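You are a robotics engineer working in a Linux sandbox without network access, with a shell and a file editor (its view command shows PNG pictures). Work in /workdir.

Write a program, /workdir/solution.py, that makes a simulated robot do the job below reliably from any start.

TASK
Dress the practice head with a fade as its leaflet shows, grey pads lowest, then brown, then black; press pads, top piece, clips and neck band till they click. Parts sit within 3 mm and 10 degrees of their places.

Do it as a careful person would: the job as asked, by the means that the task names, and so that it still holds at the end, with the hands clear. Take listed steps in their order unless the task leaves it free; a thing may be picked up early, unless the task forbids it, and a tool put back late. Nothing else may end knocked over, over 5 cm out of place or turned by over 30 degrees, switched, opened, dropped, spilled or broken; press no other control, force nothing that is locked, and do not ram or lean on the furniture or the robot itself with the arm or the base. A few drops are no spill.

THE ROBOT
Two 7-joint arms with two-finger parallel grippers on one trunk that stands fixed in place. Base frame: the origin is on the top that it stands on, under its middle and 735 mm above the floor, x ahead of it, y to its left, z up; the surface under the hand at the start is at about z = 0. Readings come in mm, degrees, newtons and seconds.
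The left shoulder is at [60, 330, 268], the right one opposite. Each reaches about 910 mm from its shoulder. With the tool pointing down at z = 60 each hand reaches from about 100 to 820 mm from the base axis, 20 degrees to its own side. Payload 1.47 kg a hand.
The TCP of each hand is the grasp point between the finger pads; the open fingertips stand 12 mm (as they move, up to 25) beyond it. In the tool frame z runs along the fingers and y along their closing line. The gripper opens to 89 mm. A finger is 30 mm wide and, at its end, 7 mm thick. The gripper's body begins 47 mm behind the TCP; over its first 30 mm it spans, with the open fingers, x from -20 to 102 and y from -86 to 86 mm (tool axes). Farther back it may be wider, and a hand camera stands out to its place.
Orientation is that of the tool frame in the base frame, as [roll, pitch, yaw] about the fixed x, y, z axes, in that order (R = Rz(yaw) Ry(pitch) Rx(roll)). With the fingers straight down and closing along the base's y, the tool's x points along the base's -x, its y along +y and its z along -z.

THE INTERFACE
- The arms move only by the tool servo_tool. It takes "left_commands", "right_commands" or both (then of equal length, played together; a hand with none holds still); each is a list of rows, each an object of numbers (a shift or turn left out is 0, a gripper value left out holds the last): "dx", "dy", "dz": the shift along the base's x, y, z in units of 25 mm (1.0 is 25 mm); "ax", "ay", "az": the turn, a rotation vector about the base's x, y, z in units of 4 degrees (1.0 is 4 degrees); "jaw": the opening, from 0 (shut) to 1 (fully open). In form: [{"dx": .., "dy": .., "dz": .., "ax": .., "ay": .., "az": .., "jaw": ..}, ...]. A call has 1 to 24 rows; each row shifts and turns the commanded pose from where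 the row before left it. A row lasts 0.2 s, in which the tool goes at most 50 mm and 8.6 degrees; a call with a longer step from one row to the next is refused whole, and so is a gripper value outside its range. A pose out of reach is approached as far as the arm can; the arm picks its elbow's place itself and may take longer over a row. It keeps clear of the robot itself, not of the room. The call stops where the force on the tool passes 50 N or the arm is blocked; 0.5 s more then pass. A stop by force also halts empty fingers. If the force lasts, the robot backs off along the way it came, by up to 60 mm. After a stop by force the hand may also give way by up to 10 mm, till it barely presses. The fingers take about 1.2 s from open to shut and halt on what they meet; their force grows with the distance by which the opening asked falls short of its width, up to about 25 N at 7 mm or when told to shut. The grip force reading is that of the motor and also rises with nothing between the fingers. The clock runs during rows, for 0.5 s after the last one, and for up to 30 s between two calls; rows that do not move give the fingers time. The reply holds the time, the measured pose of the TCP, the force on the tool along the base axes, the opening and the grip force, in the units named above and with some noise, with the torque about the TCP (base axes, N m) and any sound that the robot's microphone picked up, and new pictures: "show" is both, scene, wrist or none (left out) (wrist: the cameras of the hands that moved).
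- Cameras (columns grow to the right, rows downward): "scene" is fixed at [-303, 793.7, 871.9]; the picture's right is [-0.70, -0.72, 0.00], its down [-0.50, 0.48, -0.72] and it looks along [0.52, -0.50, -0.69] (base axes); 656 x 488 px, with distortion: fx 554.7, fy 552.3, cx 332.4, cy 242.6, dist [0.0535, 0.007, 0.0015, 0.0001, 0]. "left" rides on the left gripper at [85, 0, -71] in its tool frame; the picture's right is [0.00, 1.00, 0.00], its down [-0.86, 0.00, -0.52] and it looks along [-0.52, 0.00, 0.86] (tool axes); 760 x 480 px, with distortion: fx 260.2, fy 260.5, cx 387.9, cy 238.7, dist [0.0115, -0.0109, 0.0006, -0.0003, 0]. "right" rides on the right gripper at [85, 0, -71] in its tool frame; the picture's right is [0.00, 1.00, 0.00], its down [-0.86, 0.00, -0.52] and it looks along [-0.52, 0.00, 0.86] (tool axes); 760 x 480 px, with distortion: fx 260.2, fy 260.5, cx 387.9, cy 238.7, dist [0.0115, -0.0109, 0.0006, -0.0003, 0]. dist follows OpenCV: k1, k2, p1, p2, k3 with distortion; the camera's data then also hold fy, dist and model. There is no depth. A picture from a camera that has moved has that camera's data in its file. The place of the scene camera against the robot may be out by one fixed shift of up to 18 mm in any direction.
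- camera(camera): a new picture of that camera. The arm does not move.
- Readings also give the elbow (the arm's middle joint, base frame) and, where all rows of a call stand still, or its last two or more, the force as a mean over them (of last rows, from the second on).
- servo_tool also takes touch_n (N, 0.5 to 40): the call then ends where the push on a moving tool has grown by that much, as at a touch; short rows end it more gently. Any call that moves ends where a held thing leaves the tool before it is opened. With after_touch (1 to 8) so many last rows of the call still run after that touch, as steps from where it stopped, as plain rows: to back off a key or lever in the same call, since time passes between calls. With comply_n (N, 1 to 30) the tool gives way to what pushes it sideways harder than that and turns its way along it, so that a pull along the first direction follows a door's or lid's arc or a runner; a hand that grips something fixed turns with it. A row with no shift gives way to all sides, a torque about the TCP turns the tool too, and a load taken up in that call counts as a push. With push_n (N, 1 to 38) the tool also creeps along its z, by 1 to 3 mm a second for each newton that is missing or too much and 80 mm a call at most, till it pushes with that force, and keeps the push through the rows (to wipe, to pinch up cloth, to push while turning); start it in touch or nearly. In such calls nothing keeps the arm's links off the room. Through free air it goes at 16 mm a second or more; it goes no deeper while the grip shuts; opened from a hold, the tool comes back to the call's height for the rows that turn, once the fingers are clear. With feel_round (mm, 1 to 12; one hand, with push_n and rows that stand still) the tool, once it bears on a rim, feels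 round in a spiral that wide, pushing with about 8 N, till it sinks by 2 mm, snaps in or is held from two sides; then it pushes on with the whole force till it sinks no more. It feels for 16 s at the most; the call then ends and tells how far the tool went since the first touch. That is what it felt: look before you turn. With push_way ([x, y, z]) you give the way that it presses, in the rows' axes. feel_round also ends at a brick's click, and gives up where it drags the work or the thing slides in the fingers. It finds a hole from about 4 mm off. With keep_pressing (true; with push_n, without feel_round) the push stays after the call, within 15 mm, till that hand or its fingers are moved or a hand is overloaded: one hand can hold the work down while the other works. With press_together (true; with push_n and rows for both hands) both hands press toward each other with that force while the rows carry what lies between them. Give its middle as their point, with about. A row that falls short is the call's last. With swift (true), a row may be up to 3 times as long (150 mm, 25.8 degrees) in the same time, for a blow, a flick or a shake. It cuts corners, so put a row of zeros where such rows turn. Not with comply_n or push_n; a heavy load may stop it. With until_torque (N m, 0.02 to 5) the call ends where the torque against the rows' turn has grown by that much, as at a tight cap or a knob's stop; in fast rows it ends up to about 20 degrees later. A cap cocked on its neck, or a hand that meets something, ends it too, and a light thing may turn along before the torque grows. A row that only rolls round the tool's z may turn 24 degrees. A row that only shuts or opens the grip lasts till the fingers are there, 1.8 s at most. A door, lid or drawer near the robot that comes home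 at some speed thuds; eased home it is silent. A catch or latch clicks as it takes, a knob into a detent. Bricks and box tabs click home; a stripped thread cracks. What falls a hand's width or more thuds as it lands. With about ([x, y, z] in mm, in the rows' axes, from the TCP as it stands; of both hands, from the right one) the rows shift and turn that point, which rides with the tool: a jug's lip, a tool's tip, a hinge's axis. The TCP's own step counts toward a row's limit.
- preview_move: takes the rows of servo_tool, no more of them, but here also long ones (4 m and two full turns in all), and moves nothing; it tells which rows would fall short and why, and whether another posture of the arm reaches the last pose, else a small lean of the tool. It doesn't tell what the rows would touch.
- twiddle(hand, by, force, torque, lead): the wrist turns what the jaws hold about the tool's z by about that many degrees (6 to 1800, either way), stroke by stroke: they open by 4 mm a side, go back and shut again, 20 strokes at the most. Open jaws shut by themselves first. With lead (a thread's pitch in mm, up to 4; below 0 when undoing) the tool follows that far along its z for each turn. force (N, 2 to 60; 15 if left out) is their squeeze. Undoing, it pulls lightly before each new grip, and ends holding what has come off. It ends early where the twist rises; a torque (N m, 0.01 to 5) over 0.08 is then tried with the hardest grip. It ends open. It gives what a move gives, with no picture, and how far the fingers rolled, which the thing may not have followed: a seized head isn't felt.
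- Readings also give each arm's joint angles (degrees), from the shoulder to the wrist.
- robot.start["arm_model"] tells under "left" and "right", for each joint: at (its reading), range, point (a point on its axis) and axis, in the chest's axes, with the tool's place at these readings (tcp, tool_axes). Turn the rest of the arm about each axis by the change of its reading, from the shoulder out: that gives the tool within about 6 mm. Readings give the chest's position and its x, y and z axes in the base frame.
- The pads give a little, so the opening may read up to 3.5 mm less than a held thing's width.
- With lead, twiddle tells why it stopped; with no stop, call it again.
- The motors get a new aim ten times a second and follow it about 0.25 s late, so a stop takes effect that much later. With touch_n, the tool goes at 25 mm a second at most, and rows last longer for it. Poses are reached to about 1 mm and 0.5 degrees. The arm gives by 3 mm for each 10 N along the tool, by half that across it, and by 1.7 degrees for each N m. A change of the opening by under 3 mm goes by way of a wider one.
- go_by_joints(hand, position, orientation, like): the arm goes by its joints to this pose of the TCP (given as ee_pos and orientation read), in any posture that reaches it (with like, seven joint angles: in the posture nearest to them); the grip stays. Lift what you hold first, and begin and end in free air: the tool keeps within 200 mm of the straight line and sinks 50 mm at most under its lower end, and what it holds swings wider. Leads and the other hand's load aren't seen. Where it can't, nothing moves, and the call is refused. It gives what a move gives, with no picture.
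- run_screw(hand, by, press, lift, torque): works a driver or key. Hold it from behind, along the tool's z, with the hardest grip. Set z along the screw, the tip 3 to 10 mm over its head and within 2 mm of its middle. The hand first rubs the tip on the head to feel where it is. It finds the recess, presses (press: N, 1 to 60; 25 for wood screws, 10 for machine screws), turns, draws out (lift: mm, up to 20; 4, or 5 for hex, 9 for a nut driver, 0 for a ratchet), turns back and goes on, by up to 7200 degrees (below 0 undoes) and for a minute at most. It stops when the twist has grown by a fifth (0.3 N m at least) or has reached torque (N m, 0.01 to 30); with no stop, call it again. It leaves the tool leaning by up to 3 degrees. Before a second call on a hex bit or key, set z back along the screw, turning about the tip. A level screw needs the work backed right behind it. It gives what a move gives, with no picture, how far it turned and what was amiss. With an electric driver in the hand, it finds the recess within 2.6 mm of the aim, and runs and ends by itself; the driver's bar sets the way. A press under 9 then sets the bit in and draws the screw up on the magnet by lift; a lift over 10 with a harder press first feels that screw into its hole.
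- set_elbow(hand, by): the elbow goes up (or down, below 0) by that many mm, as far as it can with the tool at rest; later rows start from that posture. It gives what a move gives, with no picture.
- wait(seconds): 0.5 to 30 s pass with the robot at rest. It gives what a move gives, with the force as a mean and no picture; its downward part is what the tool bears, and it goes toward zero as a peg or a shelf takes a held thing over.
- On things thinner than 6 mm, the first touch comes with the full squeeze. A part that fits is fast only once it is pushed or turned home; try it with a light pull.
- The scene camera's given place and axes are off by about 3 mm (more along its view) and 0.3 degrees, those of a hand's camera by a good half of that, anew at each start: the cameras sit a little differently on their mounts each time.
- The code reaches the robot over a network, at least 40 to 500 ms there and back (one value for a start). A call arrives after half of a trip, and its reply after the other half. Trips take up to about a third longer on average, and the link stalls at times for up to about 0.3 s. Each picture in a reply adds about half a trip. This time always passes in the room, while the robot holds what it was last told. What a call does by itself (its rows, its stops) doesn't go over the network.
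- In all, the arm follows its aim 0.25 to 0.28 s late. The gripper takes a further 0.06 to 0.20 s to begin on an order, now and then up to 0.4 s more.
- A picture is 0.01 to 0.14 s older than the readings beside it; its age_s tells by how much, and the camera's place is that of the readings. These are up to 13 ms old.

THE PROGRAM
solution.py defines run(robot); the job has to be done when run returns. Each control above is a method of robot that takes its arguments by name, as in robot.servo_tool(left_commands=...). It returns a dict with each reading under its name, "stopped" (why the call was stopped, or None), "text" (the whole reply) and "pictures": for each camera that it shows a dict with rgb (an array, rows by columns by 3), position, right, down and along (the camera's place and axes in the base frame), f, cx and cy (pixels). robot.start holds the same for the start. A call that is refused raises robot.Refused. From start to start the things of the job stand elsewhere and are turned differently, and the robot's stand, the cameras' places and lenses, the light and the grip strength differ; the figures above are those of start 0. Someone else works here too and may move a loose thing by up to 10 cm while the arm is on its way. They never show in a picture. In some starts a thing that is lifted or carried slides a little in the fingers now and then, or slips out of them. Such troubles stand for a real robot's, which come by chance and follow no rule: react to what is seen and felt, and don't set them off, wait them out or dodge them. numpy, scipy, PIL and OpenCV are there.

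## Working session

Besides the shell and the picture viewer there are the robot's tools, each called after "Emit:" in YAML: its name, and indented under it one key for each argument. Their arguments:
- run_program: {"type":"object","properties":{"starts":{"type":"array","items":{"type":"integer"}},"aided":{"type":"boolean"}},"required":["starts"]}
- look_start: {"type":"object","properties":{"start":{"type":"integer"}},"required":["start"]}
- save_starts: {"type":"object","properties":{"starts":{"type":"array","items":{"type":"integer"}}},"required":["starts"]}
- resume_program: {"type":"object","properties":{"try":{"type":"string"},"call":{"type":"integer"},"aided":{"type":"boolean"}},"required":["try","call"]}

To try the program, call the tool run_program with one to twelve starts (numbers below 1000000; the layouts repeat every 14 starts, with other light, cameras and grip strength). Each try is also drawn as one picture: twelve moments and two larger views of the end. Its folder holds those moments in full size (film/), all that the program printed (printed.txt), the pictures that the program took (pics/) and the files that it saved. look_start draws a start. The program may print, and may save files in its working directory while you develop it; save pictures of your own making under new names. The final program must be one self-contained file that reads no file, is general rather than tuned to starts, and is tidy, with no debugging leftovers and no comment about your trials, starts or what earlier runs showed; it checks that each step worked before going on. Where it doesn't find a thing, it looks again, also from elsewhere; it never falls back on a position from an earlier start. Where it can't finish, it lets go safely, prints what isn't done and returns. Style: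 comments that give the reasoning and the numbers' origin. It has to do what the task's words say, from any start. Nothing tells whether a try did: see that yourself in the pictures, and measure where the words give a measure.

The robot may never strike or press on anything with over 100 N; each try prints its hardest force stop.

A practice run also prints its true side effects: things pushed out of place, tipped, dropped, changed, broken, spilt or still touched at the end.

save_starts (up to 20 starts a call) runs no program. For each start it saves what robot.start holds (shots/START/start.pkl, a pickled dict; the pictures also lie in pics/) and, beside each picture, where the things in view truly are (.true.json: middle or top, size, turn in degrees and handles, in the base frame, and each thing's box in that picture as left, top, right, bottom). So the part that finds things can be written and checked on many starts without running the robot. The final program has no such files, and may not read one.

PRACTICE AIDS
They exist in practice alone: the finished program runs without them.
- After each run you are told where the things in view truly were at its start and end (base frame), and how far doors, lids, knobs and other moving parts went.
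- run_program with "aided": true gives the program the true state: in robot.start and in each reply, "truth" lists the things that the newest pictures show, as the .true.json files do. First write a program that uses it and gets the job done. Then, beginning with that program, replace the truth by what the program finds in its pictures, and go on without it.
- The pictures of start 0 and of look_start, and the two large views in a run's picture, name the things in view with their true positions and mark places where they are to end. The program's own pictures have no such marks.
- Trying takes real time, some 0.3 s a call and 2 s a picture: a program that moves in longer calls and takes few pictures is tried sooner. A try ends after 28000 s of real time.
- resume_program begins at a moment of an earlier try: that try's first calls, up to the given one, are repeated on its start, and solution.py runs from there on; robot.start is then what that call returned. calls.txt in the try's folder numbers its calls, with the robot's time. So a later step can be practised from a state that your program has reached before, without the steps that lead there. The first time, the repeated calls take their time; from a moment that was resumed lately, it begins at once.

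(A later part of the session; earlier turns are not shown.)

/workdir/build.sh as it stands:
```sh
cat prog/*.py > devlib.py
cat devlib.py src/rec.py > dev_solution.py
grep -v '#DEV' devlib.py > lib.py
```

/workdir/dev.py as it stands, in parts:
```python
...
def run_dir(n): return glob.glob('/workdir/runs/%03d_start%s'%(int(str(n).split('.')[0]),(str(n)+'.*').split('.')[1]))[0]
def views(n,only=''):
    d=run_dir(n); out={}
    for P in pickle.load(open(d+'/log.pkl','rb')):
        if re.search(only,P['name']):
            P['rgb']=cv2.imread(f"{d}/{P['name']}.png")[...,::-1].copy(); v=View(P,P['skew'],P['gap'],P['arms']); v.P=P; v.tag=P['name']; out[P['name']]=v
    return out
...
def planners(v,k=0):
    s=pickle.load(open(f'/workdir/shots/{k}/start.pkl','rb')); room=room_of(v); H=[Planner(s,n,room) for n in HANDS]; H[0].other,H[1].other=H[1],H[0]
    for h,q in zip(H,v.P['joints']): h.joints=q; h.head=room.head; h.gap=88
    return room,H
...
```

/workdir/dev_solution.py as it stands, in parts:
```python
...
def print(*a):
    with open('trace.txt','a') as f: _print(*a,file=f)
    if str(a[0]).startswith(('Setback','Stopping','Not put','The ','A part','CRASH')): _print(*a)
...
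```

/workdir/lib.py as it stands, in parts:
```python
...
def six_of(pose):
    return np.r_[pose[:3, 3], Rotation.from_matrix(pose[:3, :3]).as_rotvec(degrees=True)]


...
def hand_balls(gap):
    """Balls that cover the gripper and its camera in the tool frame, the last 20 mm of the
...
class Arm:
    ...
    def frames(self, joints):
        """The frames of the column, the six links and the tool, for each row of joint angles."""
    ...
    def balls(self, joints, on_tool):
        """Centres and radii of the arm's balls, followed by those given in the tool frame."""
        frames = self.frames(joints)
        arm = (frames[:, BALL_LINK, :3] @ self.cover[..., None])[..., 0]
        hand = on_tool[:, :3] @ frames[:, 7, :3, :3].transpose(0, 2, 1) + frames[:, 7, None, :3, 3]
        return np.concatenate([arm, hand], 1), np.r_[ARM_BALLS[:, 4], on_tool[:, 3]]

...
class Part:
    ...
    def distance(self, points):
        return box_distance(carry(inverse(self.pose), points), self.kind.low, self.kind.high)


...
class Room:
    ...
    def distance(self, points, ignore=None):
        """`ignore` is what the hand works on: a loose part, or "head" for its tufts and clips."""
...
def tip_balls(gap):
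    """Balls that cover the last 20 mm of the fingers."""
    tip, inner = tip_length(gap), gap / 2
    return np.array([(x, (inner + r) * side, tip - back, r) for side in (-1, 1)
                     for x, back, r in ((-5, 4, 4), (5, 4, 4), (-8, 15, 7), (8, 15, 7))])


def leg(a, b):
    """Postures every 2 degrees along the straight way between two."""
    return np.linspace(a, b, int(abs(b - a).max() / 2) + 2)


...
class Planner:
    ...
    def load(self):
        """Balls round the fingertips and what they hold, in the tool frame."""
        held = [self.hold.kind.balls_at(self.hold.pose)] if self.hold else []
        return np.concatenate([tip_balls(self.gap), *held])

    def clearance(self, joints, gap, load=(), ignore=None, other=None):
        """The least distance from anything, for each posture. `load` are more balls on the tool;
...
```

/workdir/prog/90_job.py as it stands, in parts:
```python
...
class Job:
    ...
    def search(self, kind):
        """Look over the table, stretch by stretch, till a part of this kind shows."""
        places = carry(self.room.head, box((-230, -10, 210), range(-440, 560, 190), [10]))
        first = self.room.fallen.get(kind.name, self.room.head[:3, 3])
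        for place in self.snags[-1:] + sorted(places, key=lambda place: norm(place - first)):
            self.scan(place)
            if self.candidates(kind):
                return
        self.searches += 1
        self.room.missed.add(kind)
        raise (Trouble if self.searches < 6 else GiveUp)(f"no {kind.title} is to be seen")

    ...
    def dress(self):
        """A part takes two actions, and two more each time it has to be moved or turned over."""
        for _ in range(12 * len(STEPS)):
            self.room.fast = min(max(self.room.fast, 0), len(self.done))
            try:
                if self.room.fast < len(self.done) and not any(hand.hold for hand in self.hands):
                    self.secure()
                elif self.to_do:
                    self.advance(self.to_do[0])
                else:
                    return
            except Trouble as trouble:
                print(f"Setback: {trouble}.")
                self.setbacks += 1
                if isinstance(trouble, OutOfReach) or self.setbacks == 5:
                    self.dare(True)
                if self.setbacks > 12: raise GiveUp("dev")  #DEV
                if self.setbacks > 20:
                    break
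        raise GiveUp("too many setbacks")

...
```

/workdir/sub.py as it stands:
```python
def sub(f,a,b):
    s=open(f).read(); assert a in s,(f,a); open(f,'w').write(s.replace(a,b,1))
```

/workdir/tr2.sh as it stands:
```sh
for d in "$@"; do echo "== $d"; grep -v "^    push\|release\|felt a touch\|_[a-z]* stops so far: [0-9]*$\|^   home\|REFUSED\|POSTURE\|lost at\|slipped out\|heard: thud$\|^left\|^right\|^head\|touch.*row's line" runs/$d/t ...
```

```bash
cd /workdir && python - <<'EOF'
from sub import sub
sub('prog/90_job.py','''            self.room.fast = min(max''','''            if self.robot.n > 760: print("Stopping: dev time"); return  #DEV
            self.room.fast = min(max''')
EOF
sh build.sh; (cat dev_solution.py src/drop3.py; echo "PWAY,PHEAD=0.13,0.02") | sed 's/self.searches < 6/self.searches < 2/' > solution.py; python -c "import solution"
```

```text
(no output)
```

Emit:
run_program:
  starts: [30,31,32,33,34,35,36,37,38,39,40,41]
  aided: true

```text
start 30: the program ran to its end; ended at 1095 s after 597 calls; force stops 0; side effects: none; picture: runs/028_start30/film.png
truly, at the start (base frame, mm): stubble pad middle [85.0, 159.0, 7.0], turned 25.0 degrees; stubble pad middle [388.0, 425.0, 7.0], turned -44.0 degrees; stubble pad middle [411.0, -175.0, 7.0], turned -101.0 degrees; short hair pad middle [112.0, 470.0, 10.0], turned 63.0 degrees; short hair pad middle [230.0, 154.0, 10.0], turned -83.0 degrees; short hair pad middle [140.0, 23.0, 10.0], turned -76.0 degrees; long hair pad middle [268.0, 335.0, 11.0], turned -82.0 degrees; long hair pad middle [319.0, 167.0, 11.0], turned -101.0 degrees; long hair pad middle [167.0, -196.0, 11.0], turned -89.0 degrees; top hair piece middle [458.0, 232.0, 24.0], turned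 -86.0 degrees; orange claw clip middle [502.0, 107.0, 15.0], turned 158.0 degrees; pink claw clip middle [372.0, -72.0, 15.0], turned -48.0 degrees; neck band middle [440.0, -287.0, 28.0], turned -50.0 degrees
truly, at the end (base frame, mm): stubble pad middle [312.0, -5.0, 178.0], turned -73.0 degrees; stubble pad middle [305.0, 45.0, 194.0], turned -90.0 degrees; short hair pad middle [340.0, 45.0, 221.0], turned 89.0 degrees; short hair pad middle [348.0, 102.0, 203.0], turned -106.0 degrees; short hair pad middle [348.0, -12.0, 203.0], turned 105.0 degrees; long hair pad middle [386.0, 45.0, 230.0], turned -91.0 degrees; long hair pad middle [392.0, -7.0, 213.0], turned -73.0 degrees; long hair pad middle [392.0, 97.0, 213.0], turned -107.0 degrees; top hair piece middle [450.0, 45.0, 192.0], turned -90.0 degrees; orange claw clip middle [458.0, 65.0, 227.0], turned -90.0 degrees; pink claw clip middle [458.0, 25.0, 227.0], turned -90.0 degrees; neck band middle [266.0, 45.0, 117.0], turned 90.0 degrees
The test drops the grey pad on the way at [373. 437. 116.] tilt 1 call 89
Setback: the grey pad slipped out of the fingers.
Setback: the grey pad has slid too far in the fingers.
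The test drops the brown pad on the way at [ 299. -200.  124.] tilt 0 call 231
Setback: the brown pad slipped out of the fingers.
Setback: the brown pad didn't show clearly where it was expected.
Setback: the brown pad didn't show clearly where it was expected.
Setback: the brown pad didn't show clearly where it was expected.
The head is dressed.

start 31: the program ran to its end; ended at 1353 s after 771 calls; force stops 0; side effects: none; picture: runs/028_start31/film.png
truly, at the start (base frame, mm): stubble pad middle [145.0, 168.0, 7.0], turned 84.0 degrees; stubble pad middle [484.0, 368.0, 7.0], turned 179.0 degrees; stubble pad middle [414.0, -115.0, 7.0], turned 0.0 degrees; short hair pad middle [273.0, 245.0, 10.0], turned -75.0 degrees; short hair pad middle [378.0, 178.0, 10.0], turned -111.0 degrees; short hair pad middle [194.0, -104.0, 10.0], turned 91.0 degrees; long hair pad middle [329.0, 377.0, 11.0], turned -65.0 degrees; long hair pad middle [397.0, 276.0, 11.0], turned -76.0 degrees; long hair pad middle [279.0, -289.0, 11.0], turned -78.0 degrees; top hair piece middle [529.0, 225.0, 24.0], turned -72.0 degrees; orange claw clip middle [374.0, -309.0, 15.0], turned 84.0 degrees; pink claw clip middle [305.0, -371.0, 15.0], turned 102.0 degrees; neck band middle [554.0, 83.0, 28.0], turned -32.0 degrees
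truly, at the end (base frame, mm): stubble pad middle [305.0, -5.0, 194.0], turned -90.0 degrees; stubble pad middle [312.0, 45.0, 178.0], turned -107.0 degrees; stubble pad middle [312.0, -55.0, 178.0], turned -74.0 degrees; short hair pad middle [348.0, 52.0, 203.0], turned -106.0 degrees; short hair pad middle [340.0, -5.0, 221.0], turned 90.0 degrees; short hair pad middle [348.0, -62.0, 203.0], turned 106.0 degrees; long hair pad middle [386.0, -5.0, 230.0], turned -90.0 degrees; long hair pad middle [392.0, 47.0, 213.0], turned -106.0 degrees; long hair pad middle [235.0, -630.0, 15.0], turned 144.0 degrees; top hair piece middle [534.0, 226.0, 24.0], turned -69.0 degrees; orange claw clip middle [374.0, -309.0, 15.0], turned 84.0 degrees; pink claw clip middle [305.0, -371.0, 15.0], turned 102.0 degrees; neck band middle [554.0, 83.0, 28.0], turned -32.0 degrees
The test drops the grey pad on the way at [ 428. -100.  278.] tilt 19 call 112
Setback: the grey pad slipped out of the fingers.
Setback: the fingers didn't get hold of the brown pad.
Setback: the brown pad didn't show clearly where it was expected.
The test drops the black pad on the way at [353. -92. 292.] tilt 4 call 338
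Setback: the black pad slipped out of the fingers.
Setback: the black pad slipped out of the fingers.
Setback: the fingers didn't get hold of the black pad.
Setback: the fingers didn't get hold of the black pad.
Setback: the fingers didn't get hold of the black pad.
Setback: the black pad slipped out of the fingers.
Setback: the black pad slipped out of the fingers.
Setback: no black pad is to be seen.
Setback: no hand can get at the black pad.
Setback: no hand can get at the black pad.
Setback: no hand can get at the black pad.
Setback: no hand can get at the black pad.
Setback: no hand can get at the black pad.
Setback: no hand can get at the black pad.
Setback: no hand can get at the black pad.
Setback: no hand can get at the black pad.
Setback: no hand can get at the black pad.
Setback: no hand can get at the black pad.
Setback: no hand can get at the black pad.
Stopping: dev time
Not put on: black pad, top piece, orange clip, pink clip, neck band.

start 32: the program ran to its end; ended at 1149 s after 577 calls; force stops 0; side effects: none; picture: runs/028_start32/film.png
truly, at the start (base frame, mm): stubble pad middle [357.0, 202.0, 7.0], turned 10.0 degrees; stubble pad middle [544.0, -67.0, 7.0], turned -140.0 degrees; stubble pad middle [35.0, -179.0, 7.0], turned 49.0 degrees; short hair pad middle [26.0, 104.0, 10.0], turned -142.0 degrees; short hair pad middle [251.0, 85.0, 10.0], turned 61.0 degrees; short hair pad middle [214.0, -273.0, 10.0], turned -62.0 degrees; long hair pad middle [194.0, 276.0, 11.0], turned -100.0 degrees; long hair pad middle [357.0, 38.0, 11.0], turned -129.0 degrees; long hair pad middle [170.0, -378.0, 11.0], turned -97.0 degrees; top hair piece middle [487.0, 135.0, 24.0], turned -92.0 degrees; orange claw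 clip middle [468.0, -59.0, 15.0], turned 170.0 degrees; pink claw clip middle [251.0, -414.0, 15.0], turned -61.0 degrees; neck band middle [338.0, -256.0, 28.0], turned -51.0 degrees
truly, at the end (base frame, mm): stubble pad middle [262.0, -55.0, 178.0], turned -107.0 degrees; stubble pad middle [262.0, -155.0, 178.0], turned -74.0 degrees; stubble pad middle [255.0, -105.0, 194.0], turned -90.0 degrees; short hair pad middle [290.0, -105.0, 221.0], turned -89.0 degrees; short hair pad middle [298.0, -48.0, 203.0], turned 74.0 degrees; short hair pad middle [298.0, -162.0, 203.0], turned 107.0 degrees; long hair pad middle [342.0, -53.0, 213.0], turned -105.0 degrees; long hair pad middle [336.0, -105.0, 230.0], turned -90.0 degrees; long hair pad middle [342.0, -157.0, 213.0], turned -73.0 degrees; top hair piece middle [400.0, -105.0, 192.0], turned -90.0 degrees; orange claw clip middle [408.0, -85.0, 227.0], turned -90.0 degrees; pink claw clip middle [408.0, -125.0, 227.0], turned 90.0 degrees; neck band middle [216.0, -105.0, 117.0], turned 90.0 degrees
Setback: the grey pad is no longer where it was.
Setback: the grey pad didn't show clearly where it was expected.
Setback: the grey pad didn't show clearly where it was expected.
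Setback: the grey pad didn't show clearly where it was expected.
Setback: the right arm found no way.
Setback: the pink clip didn't find its place.
The head is dressed.

start 33: the program ran to its end; ended at 1119 s after 541 calls; force stops 0; side effects: none; picture: runs/028_start33/film.png
truly, at the start (base frame, mm): stubble pad middle [160.0, -283.0, 7.0], turned -157.0 degrees; stubble pad middle [467.0, 173.0, 7.0], turned -76.0 degrees; stubble pad middle [119.0, -113.0, 7.0], turned 107.0 degrees; short hair pad middle [88.0, 94.0, 10.0], turned 145.0 degrees; short hair pad middle [282.0, 67.0, 10.0], turned 158.0 degrees; short hair pad middle [330.0, -543.0, 10.0], turned -55.0 degrees; long hair pad middle [241.0, 231.0, 11.0], turned -74.0 degrees; long hair pad middle [370.0, 110.0, 11.0], turned -79.0 degrees; long hair pad middle [354.0, -426.0, 11.0], turned -65.0 degrees; top hair piece middle [578.0, -29.0, 24.0], turned -92.0 degrees; orange claw clip middle [256.0, -473.0, 15.0], turned 132.0 degrees; pink claw clip middle [337.0, -265.0, 15.0], turned 129.0 degrees; neck band middle [149.0, -519.0, 28.0], turned 127.0 degrees
truly, at the end (base frame, mm): stubble pad middle [312.0, -205.0, 178.0], turned -73.0 degrees; stubble pad middle [312.0, -105.0, 178.0], turned -106.0 degrees; stubble pad middle [305.0, -155.0, 194.0], turned -90.0 degrees; short hair pad middle [348.0, -212.0, 203.0], turned -74.0 degrees; short hair pad middle [348.0, -98.0, 203.0], turned 74.0 degrees; short hair pad middle [340.0, -155.0, 221.0], turned 90.0 degrees; long hair pad middle [392.0, -103.0, 213.0], turned -106.0 degrees; long hair pad middle [392.0, -207.0, 213.0], turned -74.0 degrees; long hair pad middle [386.0, -155.0, 230.0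], turned -90.0 degrees; top hair piece middle [450.0, -155.0, 192.0], turned -90.0 degrees; orange claw clip middle [458.0, -135.0, 227.0], turned -90.0 degrees; pink claw clip middle [458.0, -175.0, 227.0], turned -90.0 degrees; neck band middle [266.0, -155.0, 117.0], turned 90.0 degrees
The test drops the black pad over the head at [400. -78. 250.] tilt 35 call 233
Setback: the black pad slipped out of the fingers.
The test drops the top piece on the way at [530. -27. 146.] tilt 6 call 362
Setback: the top piece slipped out of the fingers.
The test drops the pink clip on the way at [212.   3. 105.] tilt 0 call 457
Setback: the pink clip slipped out of the fingers.
Setback: the neck band slipped out of the fingers.
The head is dressed.

start 34: the program ran to its end; ended at 1530 s after 775 calls; force stops 1, the hardest at 50 N; side effects: none; picture: runs/028_start34/film.png
truly, at the start (base frame, mm): stubble pad middle [162.0, 438.0, 7.0], turned -118.0 degrees; stubble pad middle [294.0, 410.0, 7.0], turned 72.0 degrees; stubble pad middle [392.0, -308.0, 7.0], turned -164.0 degrees; short hair pad middle [71.0, 171.0, 10.0], turned 47.0 degrees; short hair pad middle [548.0, 26.0, 10.0], turned -65.0 degrees; short hair pad middle [431.0, -191.0, 10.0], turned 23.0 degrees; long hair pad middle [270.0, 292.0, 11.0], turned -64.0 degrees; long hair pad middle [380.0, 240.0, 11.0], turned -68.0 degrees; long hair pad middle [258.0, -169.0, 11.0], turned -109.0 degrees; top hair piece middle [510.0, 279.0, 24.0], turned -99.0 degrees; orange claw clip middle [225.0, -380.0, 15.0], turned 46.0 degrees; pink claw clip middle [183.0, -255.0, 15.0], turned -70.0 degrees; neck band middle [250.0, -69.0, 28.0], turned 165.0 degrees
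truly, at the end (base frame, mm): stubble pad middle [312.0, -5.0, 178.0], turned -74.0 degrees; stubble pad middle [305.0, 45.0, 194.0], turned -90.0 degrees; short hair pad middle [340.0, 45.0, 221.0], turned -93.0 degrees; short hair pad middle [348.0, 102.0, 203.0], turned -105.0 degrees; long hair pad middle [386.0, 45.0, 230.0], turned -90.0 degrees; long hair pad middle [392.0, 97.0, 213.0], turned -105.0 degrees; long hair pad middle [350.0, -248.0, 22.0], turned 63.0 degrees; top hair piece middle [450.0, 45.0, 192.0], turned -90.0 degrees; orange claw clip middle [458.0, 65.0, 227.0], turned -90.0 degrees; pink claw clip middle [183.0, -255.0, 15.0], turned -70.0 degrees; neck band middle [250.0, -69.0, 28.0], turned 165.0 degrees
The test drops the brown pad on the way at [396.  45. 320.] tilt 23 call 190
Setback: the brown pad slipped out of the fingers.
Setback: no brown pad is to be seen.
The test SKIPS brown pad no brown pad is to be seen
Setback: the black pad didn't find its place.
The test drops the black pad on the way at [383.  16. 308.] tilt 6 call 419
Setback: the black pad slipped out of the fingers.
Setback: the black pad didn't find its place.
The test drops the black pad on the way at [ 366. -134.  179.] tilt 15 call 580
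Setback: the black pad slipped out of the fingers.
Setback: the black pad didn't show clearly where it was expected.
Setback: the black pad didn't show clearly where it was expected.
Setback: the black pad didn't show clearly where it was expected.
Setback: the black pad didn't show clearly where it was expected.
Setback: the black pad didn't show clearly where it was expected.
Setback: the black pad didn't show clearly where it was expected.
Setback: the right arm stopped: stopped (right hand): the force on the tool passed its limit at 50 N (the readings are from after the stop); the commanded pose is now the measured one.
Setback: the black pad didn't show clearly where it was expected.
Setback: the black pad didn't show clearly where it was expected.
Setback: the black pad didn't show clearly where it was expected.
Setback: the black pad didn't show clearly where it was expected.
Setback: the black pad didn't show clearly where it was expected.
The test SKIPS black pad dev
Stopping: dev time
Not put on: pink clip, neck band.

start 35: the program ran to its end; ended at 974 s after 536 calls; force stops 0; side effects: none; picture: runs/028_start35/film.png
truly, at the start (base frame, mm): stubble pad middle [350.0, -33.0, 7.0], turned 141.0 degrees; stubble pad middle [274.0, 86.0, 7.0], turned -130.0 degrees; stubble pad middle [412.0, -438.0, 7.0], turned 72.0 degrees; short hair pad middle [100.0, 16.0, 10.0], turned -1.0 degrees; short hair pad middle [564.0, -174.0, 10.0], turned 27.0 degrees; short hair pad middle [205.0, -315.0, 10.0], turned 30.0 degrees; long hair pad middle [240.0, 225.0, 11.0], turned -106.0 degrees; long hair pad middle [377.0, 73.0, 11.0], turned -103.0 degrees; long hair pad middle [222.0, -417.0, 11.0], turned -112.0 degrees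; top hair piece middle [483.0, -39.0, 24.0], turned -92.0 degrees; orange claw clip middle [218.0, -498.0, 15.0], turned -41.0 degrees; pink claw clip middle [318.0, -495.0, 15.0], turned 93.0 degrees; neck band middle [363.0, -353.0, 28.0], turned -7.0 degrees
truly, at the end (base frame, mm): stubble pad middle [312.0, -205.0, 178.0], turned -73.0 degrees; stubble pad middle [312.0, -105.0, 178.0], turned -106.0 degrees; stubble pad middle [305.0, -155.0, 194.0], turned -90.0 degrees; short hair pad middle [348.0, -98.0, 203.0], turned 74.0 degrees; short hair pad middle [348.0, -212.0, 203.0], turned 106.0 degrees; short hair pad middle [340.0, -155.0, 221.0], turned 90.0 degrees; long hair pad middle [386.0, -155.0, 230.0], turned -89.0 degrees; long hair pad middle [392.0, -103.0, 213.0], turned -105.0 degrees; long hair pad middle [392.0, -206.0, 213.0], turned -75.0 degrees; top hair piece middle [450.0, -155.0, 192.0], turned -90.0 degrees; orange claw clip middle [458.0, -135.0, 227.0], turned -90.0 degrees; pink claw clip middle [458.0, -175.0, 227.0], turned -90.0 degrees; neck band middle [266.0, -155.0, 117.0], turned 90.0 degrees
The test drops the grey pad on the way at [269.  61. 115.] tilt 11 call 35
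Setback: the grey pad slipped out of the fingers.
Setback: the grey pad didn't show clearly where it was expected.
Setback: the grey pad didn't show clearly where it was expected.
The test drops the grey pad on the way at [ 222. -228.  178.] tilt 56 call 119
Setback: the grey pad slipped out of the fingers.
The test drops the pink clip on the way at [ 497. -356.  121.] tilt 23 call 443
Setback: the pink clip slipped out of the fingers.
The head is dressed.

start 36: the program ran to its end; ended at 1430 s after 734 calls; force stops 0; side effects: none; picture: runs/028_start36/film.png
truly, at the start (base frame, mm): stubble pad middle [154.0, 46.0, 7.0], turned 153.0 degrees; stubble pad middle [401.0, 378.0, 7.0], turned -163.0 degrees; stubble pad middle [325.0, -454.0, 7.0], turned -23.0 degrees; short hair pad middle [117.0, 213.0, 10.0], turned -151.0 degrees; short hair pad middle [358.0, 65.0, 10.0], turned -110.0 degrees; short hair pad middle [285.0, -310.0, 10.0], turned 155.0 degrees; long hair pad middle [278.0, 217.0, 11.0], turned -80.0 degrees; long hair pad middle [360.0, 201.0, 11.0], turned -90.0 degrees; long hair pad middle [197.0, -196.0, 11.0], turned -58.0 degrees; top hair piece middle [488.0, 196.0, 24.0], turned -56.0 degrees; orange claw clip middle [435.0, -400.0, 15.0], turned -147.0 degrees; pink claw clip middle [75.0, -224.0, 15.0], turned 134.0 degrees; neck band middle [319.0, -194.0, 28.0], turned 168.0 degrees; practice head leaflet middle [584.0, -231.0, 133.0], turned -90.0 degrees
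truly, at the end (base frame, mm): stubble pad middle [312.0, -5.0, 178.0], turned -106.0 degrees; stubble pad middle [305.0, -55.0, 194.0], turned -90.0 degrees; stubble pad middle [312.0, -105.0, 178.0], turned -74.0 degrees; short hair pad middle [340.0, -55.0, 221.0], turned -90.0 degrees; short hair pad middle [348.0, -112.0, 203.0], turned 107.0 degrees; short hair pad middle [348.0, 2.0, 203.0], turned -105.0 degrees; long hair pad middle [392.0, -3.0, 213.0], turned -106.0 degrees; long hair pad middle [392.0, -107.0, 213.0], turned -73.0 degrees; long hair pad middle [386.0, -55.0, 230.0], turned -90.0 degrees; top hair piece middle [450.0, -55.0, 192.0], turned -90.0 degrees; orange claw clip middle [458.0, -35.0, 227.0], turned -90.0 degrees; pink claw clip middle [458.0, -75.0, 227.0], turned 90.0 degrees; neck band middle [235.0, -55.0, 104.0], turned -92.0 degrees
Setback: the grey pad is no longer where it was.
Setback: the grey pad didn't show clearly where it was expected.
The test drops the brown pad on the way at [385. 140.  97.] tilt 0 call 222
Setback: the brown pad slipped out of the fingers.
The test drops the black pad on the way at [240.  46. 173.] tilt 13 call 329
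Setback: the black pad slipped out of the fingers.
Setback: the fingers didn't get hold of the neck band.
Setback: the neck band is no longer where it was.
The test drops the neck band over the head at [230. -55. 206.] tilt 22 call 591
Setback: the neck band slipped out of the fingers.
Setback: the neck band didn't show clearly where it was expected.
Setback: the neck band didn't show clearly where it was expected.
Setback: the neck band didn't show clearly where it was expected.
Setback: the neck band didn't show clearly where it was expected.
Setback: the neck band didn't show clearly where it was expected.
Setback: the neck band didn't show clearly where it was expected.
Setback: the neck band didn't show clearly where it was expected.
Setback: the neck band didn't show clearly where it was expected.
Setback: the neck band didn't show clearly where it was expected.
Setback: the neck band didn't show clearly where it was expected.
The test SKIPS neck band dev
The head is dressed.

start 37: the program ran to its end; ended at 1465 s after 710 calls; force stops 0; side effects: none; picture: runs/028_start37/film.png
truly, at the start (base frame, mm): stubble pad middle [224.0, 391.0, 7.0], turned -32.0 degrees; stubble pad middle [368.0, 364.0, 7.0], turned -36.0 degrees; stubble pad middle [565.0, 95.0, 7.0], turned 167.0 degrees; short hair pad middle [73.0, 188.0, 10.0], turned -107.0 degrees; short hair pad middle [310.0, 110.0, 10.0], turned -57.0 degrees; short hair pad middle [220.0, -99.0, 10.0], turned 161.0 degrees; long hair pad middle [235.0, 238.0, 11.0], turned -88.0 degrees; long hair pad middle [335.0, 266.0, 11.0], turned -70.0 degrees; long hair pad middle [376.0, -148.0, 11.0], turned -44.0 degrees; top hair piece middle [483.0, 223.0, 24.0], turned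 -104.0 degrees; orange claw clip middle [461.0, 108.0, 15.0], turned -111.0 degrees; pink claw clip middle [537.0, 16.0, 15.0], turned 141.0 degrees; neck band middle [330.0, -436.0, 28.0], turned 136.0 degrees
truly, at the end (base frame, mm): stubble pad middle [312.0, 45.0, 178.0], turned -106.0 degrees; stubble pad middle [312.0, -55.0, 178.0], turned -74.0 degrees; stubble pad middle [305.0, -5.0, 194.0], turned -90.0 degrees; short hair pad middle [348.0, 52.0, 203.0], turned -107.0 degrees; short hair pad middle [348.0, -62.0, 203.0], turned -75.0 degrees; short hair pad middle [340.0, -5.0, 221.0], turned 90.0 degrees; long hair pad middle [386.0, -5.0, 230.0], turned -90.0 degrees; long hair pad middle [392.0, 47.0, 213.0], turned -105.0 degrees; long hair pad middle [392.0, -56.0, 213.0], turned -74.0 degrees; top hair piece middle [450.0, -5.0, 192.0], turned -90.0 degrees; orange claw clip middle [458.0, 15.0, 227.0], turned 90.0 degrees; pink claw clip middle [458.0, -25.0, 227.0], turned -90.0 degrees; neck band middle [249.0, -1.0, 110.0], turned -93.0 degrees
The test drops the brown pad on the way at [ 222. -131.  113.] tilt 0 call 154
Setback: the brown pad slipped out of the fingers.
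The test drops the brown pad on the way at [ 347. -240.  124.] tilt 7 call 235
Setback: the brown pad slipped out of the fingers.
The test drops the pink clip on the way at [539.  14. 227.] tilt 12 call 442
Setback: the pink clip slipped out of the fingers.
Setback: no hand can get at the pink clip.
Setback: the hands can't meet to turn the pink clip over.
The test drops the neck band over the head at [242.  -6. 179.] tilt 22 call 569
Setback: the neck band slipped out of the fingers.
Setback: no neck band is to be seen.
The test SKIPS neck band no neck band is to be seen
The head is dressed.

start 38: the program ran to its end; ended at 1847 s after 765 calls; force stops 0; side effects: none; picture: runs/028_start38/film.png
truly, at the start (base frame, mm): stubble pad middle [170.0, -133.0, 7.0], turned -69.0 degrees; stubble pad middle [423.0, 349.0, 7.0], turned 141.0 degrees; stubble pad middle [377.0, -198.0, 7.0], turned -123.0 degrees; short hair pad middle [197.0, 48.0, 10.0], turned 172.0 degrees; short hair pad middle [529.0, 20.0, 10.0], turned -34.0 degrees; short hair pad middle [147.0, -253.0, 10.0], turned -1.0 degrees; long hair pad middle [271.0, 297.0, 11.0], turned -78.0 degrees; long hair pad middle [292.0, 144.0, 11.0], turned -111.0 degrees; long hair pad middle [292.0, -195.0, 11.0], turned -109.0 degrees; top hair piece middle [485.0, 197.0, 24.0], turned -96.0 degrees; orange claw clip middle [411.0, -344.0, 15.0], turned -165.0 degrees; pink claw clip middle [349.0, -373.0, 15.0], turned 43.0 degrees; neck band middle [233.0, -484.0, 28.0], turned -134.0 degrees; practice head leaflet middle [601.0, -285.0, 133.0], turned -90.0 degrees
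truly, at the end (base frame, mm): stubble pad middle [312.0, -105.0, 178.0], turned -73.0 degrees; short hair pad middle [340.0, -55.0, 221.0], turned -89.0 degrees; short hair pad middle [348.0, -112.0, 203.0], turned -74.0 degrees; long hair pad middle [386.0, -55.0, 230.0], turned -88.0 degrees; long hair pad middle [296.0, -201.0, 11.0], turned -114.0 degrees; orange claw clip middle [411.0, -344.0, 15.0], turned -165.0 degrees; pink claw clip middle [349.0, -373.0, 15.0], turned 43.0 degrees; neck band middle [233.0, -484.0, 28.0], turned -134.0 degrees
Setback: the grey pad is no longer where it was.
Setback: the grey pad didn't show clearly where it was expected.
The test drops the grey pad over the head at [ 258. -140.  218.] tilt 61 call 121
Setback: the grey pad slipped out of the fingers.
The test drops the brown pad on the way at [479.  41. 261.] tilt 5 call 231
Setback: the brown pad slipped out of the fingers.
The test drops the brown pad on the way at [ 285. -150.  260.] tilt 39 call 337
Setback: the brown pad slipped out of the fingers.
Setback: the brown pad is no longer where it was.
Setback: the brown pad didn't show clearly where it was expected.
Setback: no hand can get at the brown pad.
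Setback: the brown pad didn't show clearly where it was expected.
Setback: the brown pad is no longer where it was.
Setback: the fingers didn't get hold of the brown pad.
Setback: the black pad didn't show clearly where it was expected.
Stopping: dev time
Not put on: black pad, top piece, orange clip, pink clip, neck band.

start 39: the program ran to its end; ended at 944 s after 476 calls; force stops 0; side effects: none; picture: runs/028_start39/film.png
truly, at the start (base frame, mm): stubble pad middle [250.0, 336.0, 7.0], turned 146.0 degrees; stubble pad middle [99.0, -2.0, 7.0], turned -118.0 degrees; stubble pad middle [201.0, -471.0, 7.0], turned -69.0 degrees; short hair pad middle [361.0, 309.0, 10.0], turned -78.0 degrees; short hair pad middle [100.0, 87.0, 10.0], turned -81.0 degrees; short hair pad middle [302.0, -486.0, 10.0], turned -89.0 degrees; long hair pad middle [213.0, 207.0, 11.0], turned -95.0 degrees; long hair pad middle [218.0, 10.0, 11.0], turned -104.0 degrees; long hair pad middle [222.0, -372.0, 11.0], turned -87.0 degrees; top hair piece middle [501.0, 116.0, 24.0], turned -61.0 degrees; orange claw clip middle [404.0, -432.0, 15.0], turned 103.0 degrees; pink claw clip middle [335.0, -225.0, 15.0], turned -162.0 degrees; neck band middle [371.0, -368.0, 28.0], turned -175.0 degrees
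truly, at the end (base frame, mm): stubble pad middle [262.0, -55.0, 178.0], turned -106.0 degrees; stubble pad middle [255.0, -105.0, 194.0], turned -90.0 degrees; stubble pad middle [262.0, -155.0, 178.0], turned -74.0 degrees; short hair pad middle [298.0, -48.0, 203.0], turned -106.0 degrees; short hair pad middle [290.0, -105.0, 221.0], turned -90.0 degrees; short hair pad middle [298.0, -162.0, 203.0], turned -74.0 degrees; long hair pad middle [342.0, -53.0, 213.0], turned -106.0 degrees; long hair pad middle [342.0, -156.0, 213.0], turned -74.0 degrees; long hair pad middle [336.0, -105.0, 230.0], turned -89.0 degrees; top hair piece middle [400.0, -105.0, 192.0], turned -90.0 degrees; orange claw clip middle [408.0, -85.0, 227.0], turned -90.0 degrees; neck band middle [216.0, -105.0, 117.0], turned -90.0 degrees
The test drops the grey pad on the way at [397. 232. 118.] tilt 16 call 35
Setback: the grey pad slipped out of the fingers.
Setback: the grey pad is no longer where it was.
Setback: the grey pad didn't show clearly where it was expected.
The test drops the pink clip on the way at [ 477. -180.  170.] tilt 0 call 401
Setback: the pink clip slipped out of the fingers.
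Setback: no hand can get at the pink clip.
Setback: no hand can get at the pink clip.
Setback: no hand can get at the pink clip.
Setback: no hand can get at the pink clip.
Setback: no hand can get at the pink clip.
Setback: no hand can get at the pink clip.
Setback: no hand can get at the pink clip.
Setback: no hand can get at the pink clip.
Setback: no hand can get at the pink clip.
Setback: no hand can get at the pink clip.
Setback: no hand can get at the pink clip.
Setback: no hand can get at the pink clip.
The test SKIPS pink clip dev
The head is dressed.

start 40: the program ran to its end; ended at 1284 s after 632 calls; force stops 0; side effects: none; picture: runs/028_start40/film.png
truly, at the start (base frame, mm): stubble pad middle [79.0, 235.0, 7.0], turned 53.0 degrees; stubble pad middle [435.0, 352.0, 7.0], turned 32.0 degrees; stubble pad middle [209.0, 111.0, 7.0], turned -19.0 degrees; short hair pad middle [352.0, 179.0, 10.0], turned -116.0 degrees; short hair pad middle [606.0, 9.0, 10.0], turned 166.0 degrees; short hair pad middle [116.0, -100.0, 10.0], turned -63.0 degrees; long hair pad middle [278.0, 297.0, 11.0], turned -99.0 degrees; long hair pad middle [309.0, 72.0, 11.0], turned -121.0 degrees; long hair pad middle [219.0, -310.0, 11.0], turned -49.0 degrees; top hair piece middle [504.0, 208.0, 24.0], turned -83.0 degrees; orange claw clip middle [393.0, -349.0, 15.0], turned -171.0 degrees; pink claw clip middle [150.0, -199.0, 15.0], turned -111.0 degrees; neck band middle [342.0, -303.0, 28.0], turned 87.0 degrees
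truly, at the end (base frame, mm): stubble pad middle [312.0, -105.0, 178.0], turned -73.0 degrees; stubble pad middle [305.0, -55.0, 194.0], turned -90.0 degrees; stubble pad middle [312.0, -5.0, 178.0], turned -106.0 degrees; short hair pad middle [348.0, 2.0, 203.0], turned -107.0 degrees; short hair pad middle [348.0, -112.0, 203.0], turned -75.0 degrees; short hair pad middle [340.0, -55.0, 221.0], turned -90.0 degrees; long hair pad middle [392.0, -3.0, 213.0], turned -106.0 degrees; long hair pad middle [392.0, -106.0, 213.0], turned -73.0 degrees; long hair pad middle [386.0, -55.0, 230.0], turned -91.0 degrees; top hair piece middle [450.0, -55.0, 192.0], turned -90.0 degrees; orange claw clip middle [458.0, -35.0, 227.0], turned 90.0 degrees; pink claw clip middle [458.0, -75.0, 227.0], turned 90.0 degrees; neck band middle [266.0, -55.0, 117.0], turned -90.0 degrees
The test drops the grey pad on the way at [375. 302. 118.] tilt 9 call 64
Setback: the grey pad slipped out of the fingers.
Setback: the grey pad slipped out of the fingers.
Setback: the grey pad slipped out of the fingers.
Setback: the black pad has slid too deep into the fingers.
Setback: the black pad has slid too deep into the fingers.
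The test drops the pink clip on the way at [ 452. -257.  109.] tilt 26 call 509
Setback: the pink clip slipped out of the fingers.
Setback: the hands can't meet to turn the pink clip over.
The head is dressed.

start 41: the program ran to its end; ended at 1131 s after 520 calls; force stops 0; side effects: none; picture: runs/028_start41/film.png
truly, at the start (base frame, mm): stubble pad middle [161.0, 236.0, 7.0], turned 70.0 degrees; stubble pad middle [301.0, 441.0, 7.0], turned -6.0 degrees; stubble pad middle [158.0, -60.0, 7.0], turned -129.0 degrees; short hair pad middle [52.0, 204.0, 10.0], turned 144.0 degrees; short hair pad middle [274.0, 182.0, 10.0], turned 65.0 degrees; short hair pad middle [373.0, -309.0, 10.0], turned 146.0 degrees; long hair pad middle [236.0, 325.0, 11.0], turned -83.0 degrees; long hair pad middle [366.0, 188.0, 11.0], turned -101.0 degrees; long hair pad middle [253.0, -198.0, 11.0], turned -96.0 degrees; top hair piece middle [484.0, 217.0, 24.0], turned -80.0 degrees; orange claw clip middle [111.0, -198.0, 15.0], turned 39.0 degrees; pink claw clip middle [194.0, -282.0, 15.0], turned -18.0 degrees; neck band middle [334.0, -104.0, 28.0], turned -71.0 degrees
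truly, at the end (base frame, mm): stubble pad middle [312.0, -5.0, 178.0], turned -74.0 degrees; stubble pad middle [312.0, 95.0, 178.0], turned -106.0 degrees; stubble pad middle [305.0, 45.0, 194.0], turned -90.0 degrees; short hair pad middle [348.0, -12.0, 203.0], turned -74.0 degrees; short hair pad middle [348.0, 102.0, 203.0], turned -106.0 degrees; short hair pad middle [340.0, 45.0, 221.0], turned -90.0 degrees; long hair pad middle [392.0, 97.0, 213.0], turned -106.0 degrees; long hair pad middle [392.0, -6.0, 213.0], turned -74.0 degrees; long hair pad middle [386.0, 45.0, 230.0], turned -90.0 degrees; top hair piece middle [450.0, 45.0, 192.0], turned -90.0 degrees; orange claw clip middle [458.0, 65.0, 227.0], turned 90.0 degrees; pink claw clip middle [458.0, 25.0, 227.0], turned 90.0 degrees; neck band middle [266.0, 45.0, 117.0], turned -90.0 degrees
Setback: the grey pad is no longer where it was.
Setback: the grey pad didn't show clearly where it was expected.
The test drops the black pad on the way at [319. 118. 293.] tilt 29 call 255
Setback: the black pad slipped out of the fingers.
Setback: the black pad didn't show clearly where it was expected.
Setback: the pink clip didn't show clearly where it was expected.
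The head is dressed.
```

```bash
cd /workdir; sh tr2.sh 028_start31 | sed -n '/drops the black pad/,$p' | grep -v "haul" | cut -c1-125 | head -75
```

```text
The test drops the black pad on the way at [353. -92. 292.] tilt 4 call 338
 seen black [328.1 376. 10.3] -67 ov 0.85 fit 0.59 lead 0.20 moved 1 0 ERR [ 0.5 -1. ] -2 356_measure
black left direct w 48.5 lean 0 merit -37 [328.1 376. 10.3] #356
 # 366 go_by_joints heard: thud | stopped (left hand): the held thing left the tool; the commanded pose is now the measured o
 seen black/over [449.5 284.2 10.7] 6 ov 0.76 fit 0.61 lead 0.22 moved 13 0 ERR [-1.6 -0.4] 177 375_measure
black/over left RELAY w 62 lean 50 merit -31 [449.5 284.2 10.7] #375
 gap 57.7 62
 short 2.842170943040401e-14 gap 57.7
!the fingers didn't get hold of the black pad.
 seen black/over [447.5 289.2 10.7] 3 ov 0.77 fit 0.40 lead 0.17 moved 5 3 ERR [-1.2 4.5] 175 386_measure
black/over left RELAY w 62 lean 36 merit -27 [447.5 289.2 10.7] #386
 gap 55.8 62
 short 8.038873388460929e-14 gap 55.8
!the fingers didn't get hold of the black pad.
 seen black/over [448. 281.6 10.7] 5 ov 0.75 fit 0.79 lead 0.36 moved 8 2 ERR [-1.2 -1.2] 179 397_measure
black/over left RELAY w 62 lean -36 merit -45 [448. 281.6 10.7] #397
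 gap 57.0 62
 short 0.0 gap 57.0
!the fingers didn't get hold of the black pad.
black/over left RELAY w 62 lean 50 merit -46 [448. 281.6 10.7] #405
 SHOVE black/over [448. 281.6 10.7]
 top 15.146017341091515 height 5.146017341091515
 shoved False [-31.4 82.1 5. ] [-30. 82.5 0. ] None
 seen black/over [451.9 333. 10.7] -25 ov 0.80 fit 0.57 lead 0.20 moved 28 30 ERR [-1.4 0.6] 179 417_measure
black/over left RELAY w 48.5 lean 0 merit -0 [451.9 333. 10.7] #417
 # 425 servo_tool stopped in row 6 (left hand): the held thing left the tool; the commanded pose is now the measured one
 seen black/over [452.9 328.5 10.7] -23 ov 0.71 fit 0.58 lead 0.19 moved 2 1 ERR [-0.5 -1.7] -179 432_measure
black/over left RELAY w 48.5 lean 0 merit -1 [452.9 328.5 10.7] #432
 # 440 servo_tool stopped in row 6 (left hand): the held thing left the tool; the commanded pose is now the measured one
 seen black/over [457.8 330.6 10.7] -27 ov 0.83 fit 0.70 lead 0.27 moved 1 0 ERR [ 0.4 -1.2] 180 447_measure
black/over left RELAY w 48.5 lean 0 merit -1 [457.8 330.6 10.7] #447
 meeting -7 62
 aside -24.0 -24.0 [281.3 221.3 4.2 -0.6 -1.5 135. ]
 seen black [279.8 219.7 10.3] 135 ov 0.90 fit 0.70 lead 0.16 moved 0 0 ERR [-0.8 -0.1] 0 483_measure
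black right direct w 48.5 lean 0 merit -18 [279.8 219.7 10.3] #483
!no black pad is to be seen.
!no hand can get at the black pad.
!no hand can get at the black pad.
!no hand can get at the black pad.
!no hand can get at the black pad.
!no hand can get at the black pad.
!no hand can get at the black pad.
!no hand can get at the black pad.
!no hand can get at the black pad.
!no hand can get at the black pad.
!no hand can get at the black pad.
!no hand can get at the black pad.
Stopping: dev time
Not put on: black pad, top piece, orange clip, pink clip, neck band.
```

```bash
cd /workdir && f() { sh tr2.sh 028_start$1 | sed -n "/$2/,\$p" | grep -v "haul" | cut -c1-125 | head -$3; echo; }; f 40 'drops the grey' 22; f 40 'slid .*' 100 | grep -B6 -A3 "too deep"; f 34 'drops the black pad on the way at . 366' 48
```

```text
The test drops the grey pad on the way at [375. 302. 118.] tilt 9 call 64
 seen grey/over [400. 228. 7.9] -172 ov 0.83 fit 0.91 lead 0.38 moved 5 33 ERR [-0.2 -1.3] -180 075_measure
grey/over left RELAY w 43 lean 0 merit -8 [400. 228. 7.9] #75
 meeting -7 58
 slid [-0.7 -0.1 1.2 0.5 -0.1 0.6] 0.71 0.63 24 092_turn_over
 aside -23.0 -23.0 [180. 118.3 4.2 0. 2. 180. ]
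 seen grey [180.5 119.2 7.6] 178 ov 0.90 fit 0.64 lead 0.13 moved 1 2 ERR [ 0.5 -0.4] -1 111_measure
grey right direct w 43 lean -12 merit -19 [180.5 119.2 7.6] #111
 seen grey [ 77.8 235.2 7.6] 53 ov 0.87 fit 0.81 lead 0.29 moved 1 0 ERR [-0.6 0.9] -0 132_measure
grey right RELAY w 58 lean -36 merit -66 [ 77.8 235.2 7.6] #132
 # 140 servo_tool stopped in row 6 (right hand): the held thing left the tool; the commanded pose is now the measured one
 seen grey [104.3 231.5 7.6] -36 ov 0.94 fit 0.66 lead 0.28 moved 3 0 ERR [-1.8 -2.2] 0 159_measure
grey right RELAY w 43 lean -36 merit -42 [104.3 231.5 7.6] #159
 aside -22.0 -22.0 [ 461.2 378.8 4.2 0.6 -1.5 -135. ]
 # 170 go_by_joints stopped (right hand): the held thing left the tool; the commanded pose is now the measured one
 seen grey [368.8 301. 7.6] 161 ov 0.88 fit 0.86 lead 0.31 moved 1 0 ERR [ 0.2 -0.1] 0 182_measure
grey left direct w 43 lean 36 merit -51 [368.8 301. 7.6] #182
 seen brown [350.7 176.2 9.9] 64 ov 0.87 fit 0.59 lead 1.00 moved 0 0 ERR [0. 0.4] 179 210_measure
brown right direct w 47 lean 0 merit -12 [350.7 176.2 9.9] #210
 seen brown [115.8 -99.7 9.9] 118 ov 0.90 fit 0.61 lead 1.00 moved 0 1 ERR [0.4 0.1] -179 236_measure
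brown left direct w 47 lean 0 merit -12 [115.8 -99.7 9.9] #236
 seen brown [604.8 8.5 9.9] 165 ov 0.90 fit 0.66 lead 1.00 moved 3 2 ERR [1.1 0.8] -1 265_measure

brown left direct w 47 lean 0 merit -12 [115.8 -99.7 9.9] #236
 seen brown [604.8 8.5 9.9] 165 ov 0.90 fit 0.66 lead 1.00 moved 3 2 ERR [1.1 0.8] -1 265_measure
brown right direct w 47 lean 0 merit -60 [604.8 8.5 9.9] #265
 seen black [328.7 361.1 10.3] -101 ov 0.87 fit 0.48 lead 0.16 moved 1 0 ERR [-1. -0.3] -1 298_measure
black left direct w 48.5 lean 0 merit -33 [328.7 361.1 10.3] #298
 slid [-0.5 -0.7 -1.4 3.7 -0.8 -0.1] 0.42 -0.03 61 310_carry_to
!the black pad has slid too deep into the fingers.
 aside -26.0 -26.0 [341.3 198.7 4.2 -1.2 -0.5 45. ]
 seen black [337.3 199.8 10.3] 44 ov 0.85 fit 0.63 lead 0.30 moved 3 1 ERR [0. 1.2] -1 327_measure
black right direct w 48.5 lean 0 merit -16 [337.3 199.8 10.3] #327
 slid [ 0. 0.6 -2.3 -3.9 -0. 0.4] 0.31 0.02 62 338_carry_to
!the black pad has slid too deep into the fingers.
 aside -20.0 -20.0 [180. 118.1 4.2 -1.3 0. 0. ]
 seen black [180.3 121.2 10.3] 0 ov 0.87 fit 0.65 lead 0.21 moved 1 0 ERR [0.3 0.4] -1 351_measure
black right direct w 48.5 lean 0 merit -14 [180.3 121.2 10.3] #351
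The test drops the black pad on the way at [ 366. -134. 179.] tilt 15 call 580
 seen black [ 359.8 -159.5 10.3] -119 ov 0.54 fit 0.33 lead 0.07 moved 30 23 ERR [-2.2 -9. ] -177 615_measure
!the black pad didn't show clearly where it was expected.
 seen black/over [ 359.9 -167.4 10.7] 39 ov 0.50 fit 0.20 lead 0.03 moved 17 158 ERR [-6.4 3.5] -19 623_measure
!the black pad didn't show clearly where it was expected.
 seen black/over [ 365.6 -173.6 10.7] 84 ov 0.61 fit 0.25 lead 0.04 moved 8 45 ERR [-5.4 -2. ] 24 628_measure
!the black pad didn't show clearly where it was expected.
black/over right RELAY w 48.5 lean 0 merit -9 [ 365.6 -173.6 10.7] #628
 SHOVE black/over [ 365.6 -173.6 10.7]
 top 43.49181376359312 height 33.49181376359312
 shoved False [ 0. -23.4 33.5] [ 0. -86.6 0. ] stopped in row 8 (left hand): the force on the tool changed by as much as was 
 seen black/over [ 365.2 -165.8 10.7] 29 ov 0.52 fit 0.17 lead 0.01 moved 24 55 ERR [4.1 7.2] -32 643_measure
!the black pad didn't show clearly where it was expected.
 seen black [ 363.5 -171.9 10.3] -142 ov 0.60 fit 0.23 lead 0.02 moved 14 171 ERR [-0.1 -2.2] 157 650_measure
!the black pad didn't show clearly where it was expected.
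black right direct w 48.5 lean 0 merit -20 [ 363.5 -171.9 10.3] #650
!the black pad didn't show clearly where it was expected.
 # 656 go_by_joints stopped (right hand): the force on the tool passed its limit at 50 N (the readings are from after the sto
!the right arm stopped: stopped (right hand): the force on the tool passed its limit at 50 N (the readings are from after the
black/over right RELAY w 48.5 lean 0 merit -9 [ 371.4 -181.6 10.7] #666
 SHOVE black/over [ 371.4 -181.6 10.7]
 top 43.591813763593116 height 33.591813763593116
 shoved False [-28. -73.5 32.5] [-26.8 -73.7 0. ] None
 seen black/over [ 339.9 -237. 10.7] -147 ov 0.50 fit 0.17 lead 0.04 moved 10 1 ERR [ 8.5 -5.3] 150 682_measure
!the black pad didn't show clearly where it was expected.
 seen black/over [ 352.1 -246.8 10.7] 94 ov 0.61 fit 0.20 lead 0.03 moved 19 119 ERR [-9.9 -1.3] 31 685_measure
!the black pad didn't show clearly where it was expected.
 seen black/over [ 342.2 -225.9 10.7] -96 ov 0.50 fit 0.16 lead 0.01 moved 25 170 ERR [-10.1 -8.9] -159 689_measure
!the black pad didn't show clearly where it was expected.
black/over left RELAY w 48.5 lean 0 merit -10 [ 342.2 -225.9 10.7] #689
 SHOVE black/over [ 342.2 -225.9 10.7]
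 top 43.191813763593125 height 33.191813763593125
 shoved False [ -0.6 -45.2 35.1] [ 0. -82.4 0. ] stopped in row 12 (left hand): the force on the tool changed by as much as w
 seen black [ 351.1 -251. 10.3] 97 ov 0.51 fit 0.21 lead 0.04 moved 21 166 ERR [-3.1 -0.3] 34 700_measure
!the black pad didn't show clearly where it was expected.
black left direct w 48.5 lean 0 merit -27 [ 351.1 -251. 10.3] #700
!the black pad didn't show clearly where it was expected.
The test SKIPS black pad dev
 seen top [508. 278.2 23.6] -100 ov 0.90 fit 0.71 lead 0.35 moved 1 0 ERR [1.1 0.7] -1 708_measure
top left direct w 50 lean 12 merit -21 [508. 278.2 23.6] #708
 seen orange [ 225.5 -380.4 14.3] 46 ov 0.75 fit 0.95 lead 1.00 moved 2 0 ERR [ 0. -0.6] 0 738_measure
orange right direct w 17 lean -36 merit -40 [ 225.5 -380.4 14.3] #738
 slid [ 0.9 0. 0.4 -0. 0.3 0. ] 0.38 0.21 28 752_carry_to
 # 771 servo_tool the right tool went since the first touch: [-1.2, 0.6, 1.4] | stopped in row 3 (right hand): it sank and be
 feel p=[ 0.3 -3.2 2.2] F=[-0. -2.5 1.4] gap=16.6
Stopping: dev time
Not put on: pink clip, neck band.
```

```bash
cd /workdir && cat > t_go.py <<'EOF'
from dev import *
import sys
run,n=sys.argv[1],int(sys.argv[2]); G=pickle.load(open(run_dir(run)+'/goes.pkl','rb'))[0]
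V=views(run,'^%s'%sys.argv[3]); v=list(V.values())[0]; room,H=planners(v,int(run.split('.')[1])%14)
for g in G:
    if n-2<=g['n']<=n+2:
        h=H[g['hand']=='right']; print(g['n'],g['hand'],'gap',g['gap'],'\n a',g['a'].round(),'\n b',g['b'].round(),'\n got',None if g['got'] is None else g['got'].round(),'other',g['other'].round())
        if g['got'] is not None:
            F=h.arm.frames([g['a'],g['b'],g['got']]); print('  tcp',F[:,7,:3,3].round().tolist(),'clear',h.clearance(leg(g['a'],g['b']),g['gap'],other=g['other']).min().round(),h.clearance(g['got'][None],g['gap'],tip_balls(g['gap']),other=g['other']).round())
            if g['n']==n:
                c,r=h.arm.balls(g['got'],np.r_[hand_balls(g['gap']),tip_balls(g['gap'])]); d=room.distance(c[0])-r; i=d.argsort()[:3]; print('  nearest',i,c[0][i].round(),d[i].round(), 'leaflet',six_of(room.leaflet))
EOF
python t_go.py 28.34 656 650; sed -n 654,658p runs/028_start34/calls.txt; tail -5 runs/028_start34/printed.txt
```

```text
656 right gap 88.9 
 a [-70.  40. 114. 153. -67.  68. 128.] 
 b [-47.  20.  84. 146. -57.  74.  98.] 
 got [-54.  25.  94. 147. -59.  70. 108.] other [111. -20.   3. 115.   1.  85.  -2.]
  tcp [[348.0, -159.0, 110.0], [365.0, -259.0, 74.0], [357.0, -214.0, 74.0]] clear 15.0 [20.]
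  nearest [45 46 47] [[ 375. -178.   45.]
 [ 384. -181.   49.]
 [ 372. -169.   52.]] [20. 24. 24.] leaflet [ 499.69 -253.54    0.      0.      0.      2.07]
657 right gap 89.2 
 a [-54.  25.  94. 147. -59.  70. 108.] 
 b [-72. -56.  71. 117.  39. 107. 144.] 
 got [-71. -55.  71. 117.  38. 107. 145.] other [111. -20.   3. 115.   1.  85.  -2.]
  tcp [[357.0, -214.0, 74.0], [363.0, -172.0, 238.0], [364.0, -172.0, 238.0]] clear 37.0 [66.]
654 1306.1 s servo_tool
655 1306.3 s camera
656 1309.3 s go_by_joints
657 1312.2 s go_by_joints
658 1313.0 s servo_tool
Setback: the black pad didn't show clearly where it was expected.
Setback: the black pad didn't show clearly where it was expected.
The test SKIPS black pad dev
Stopping: dev time
Not put on: pink clip, neck band.
```

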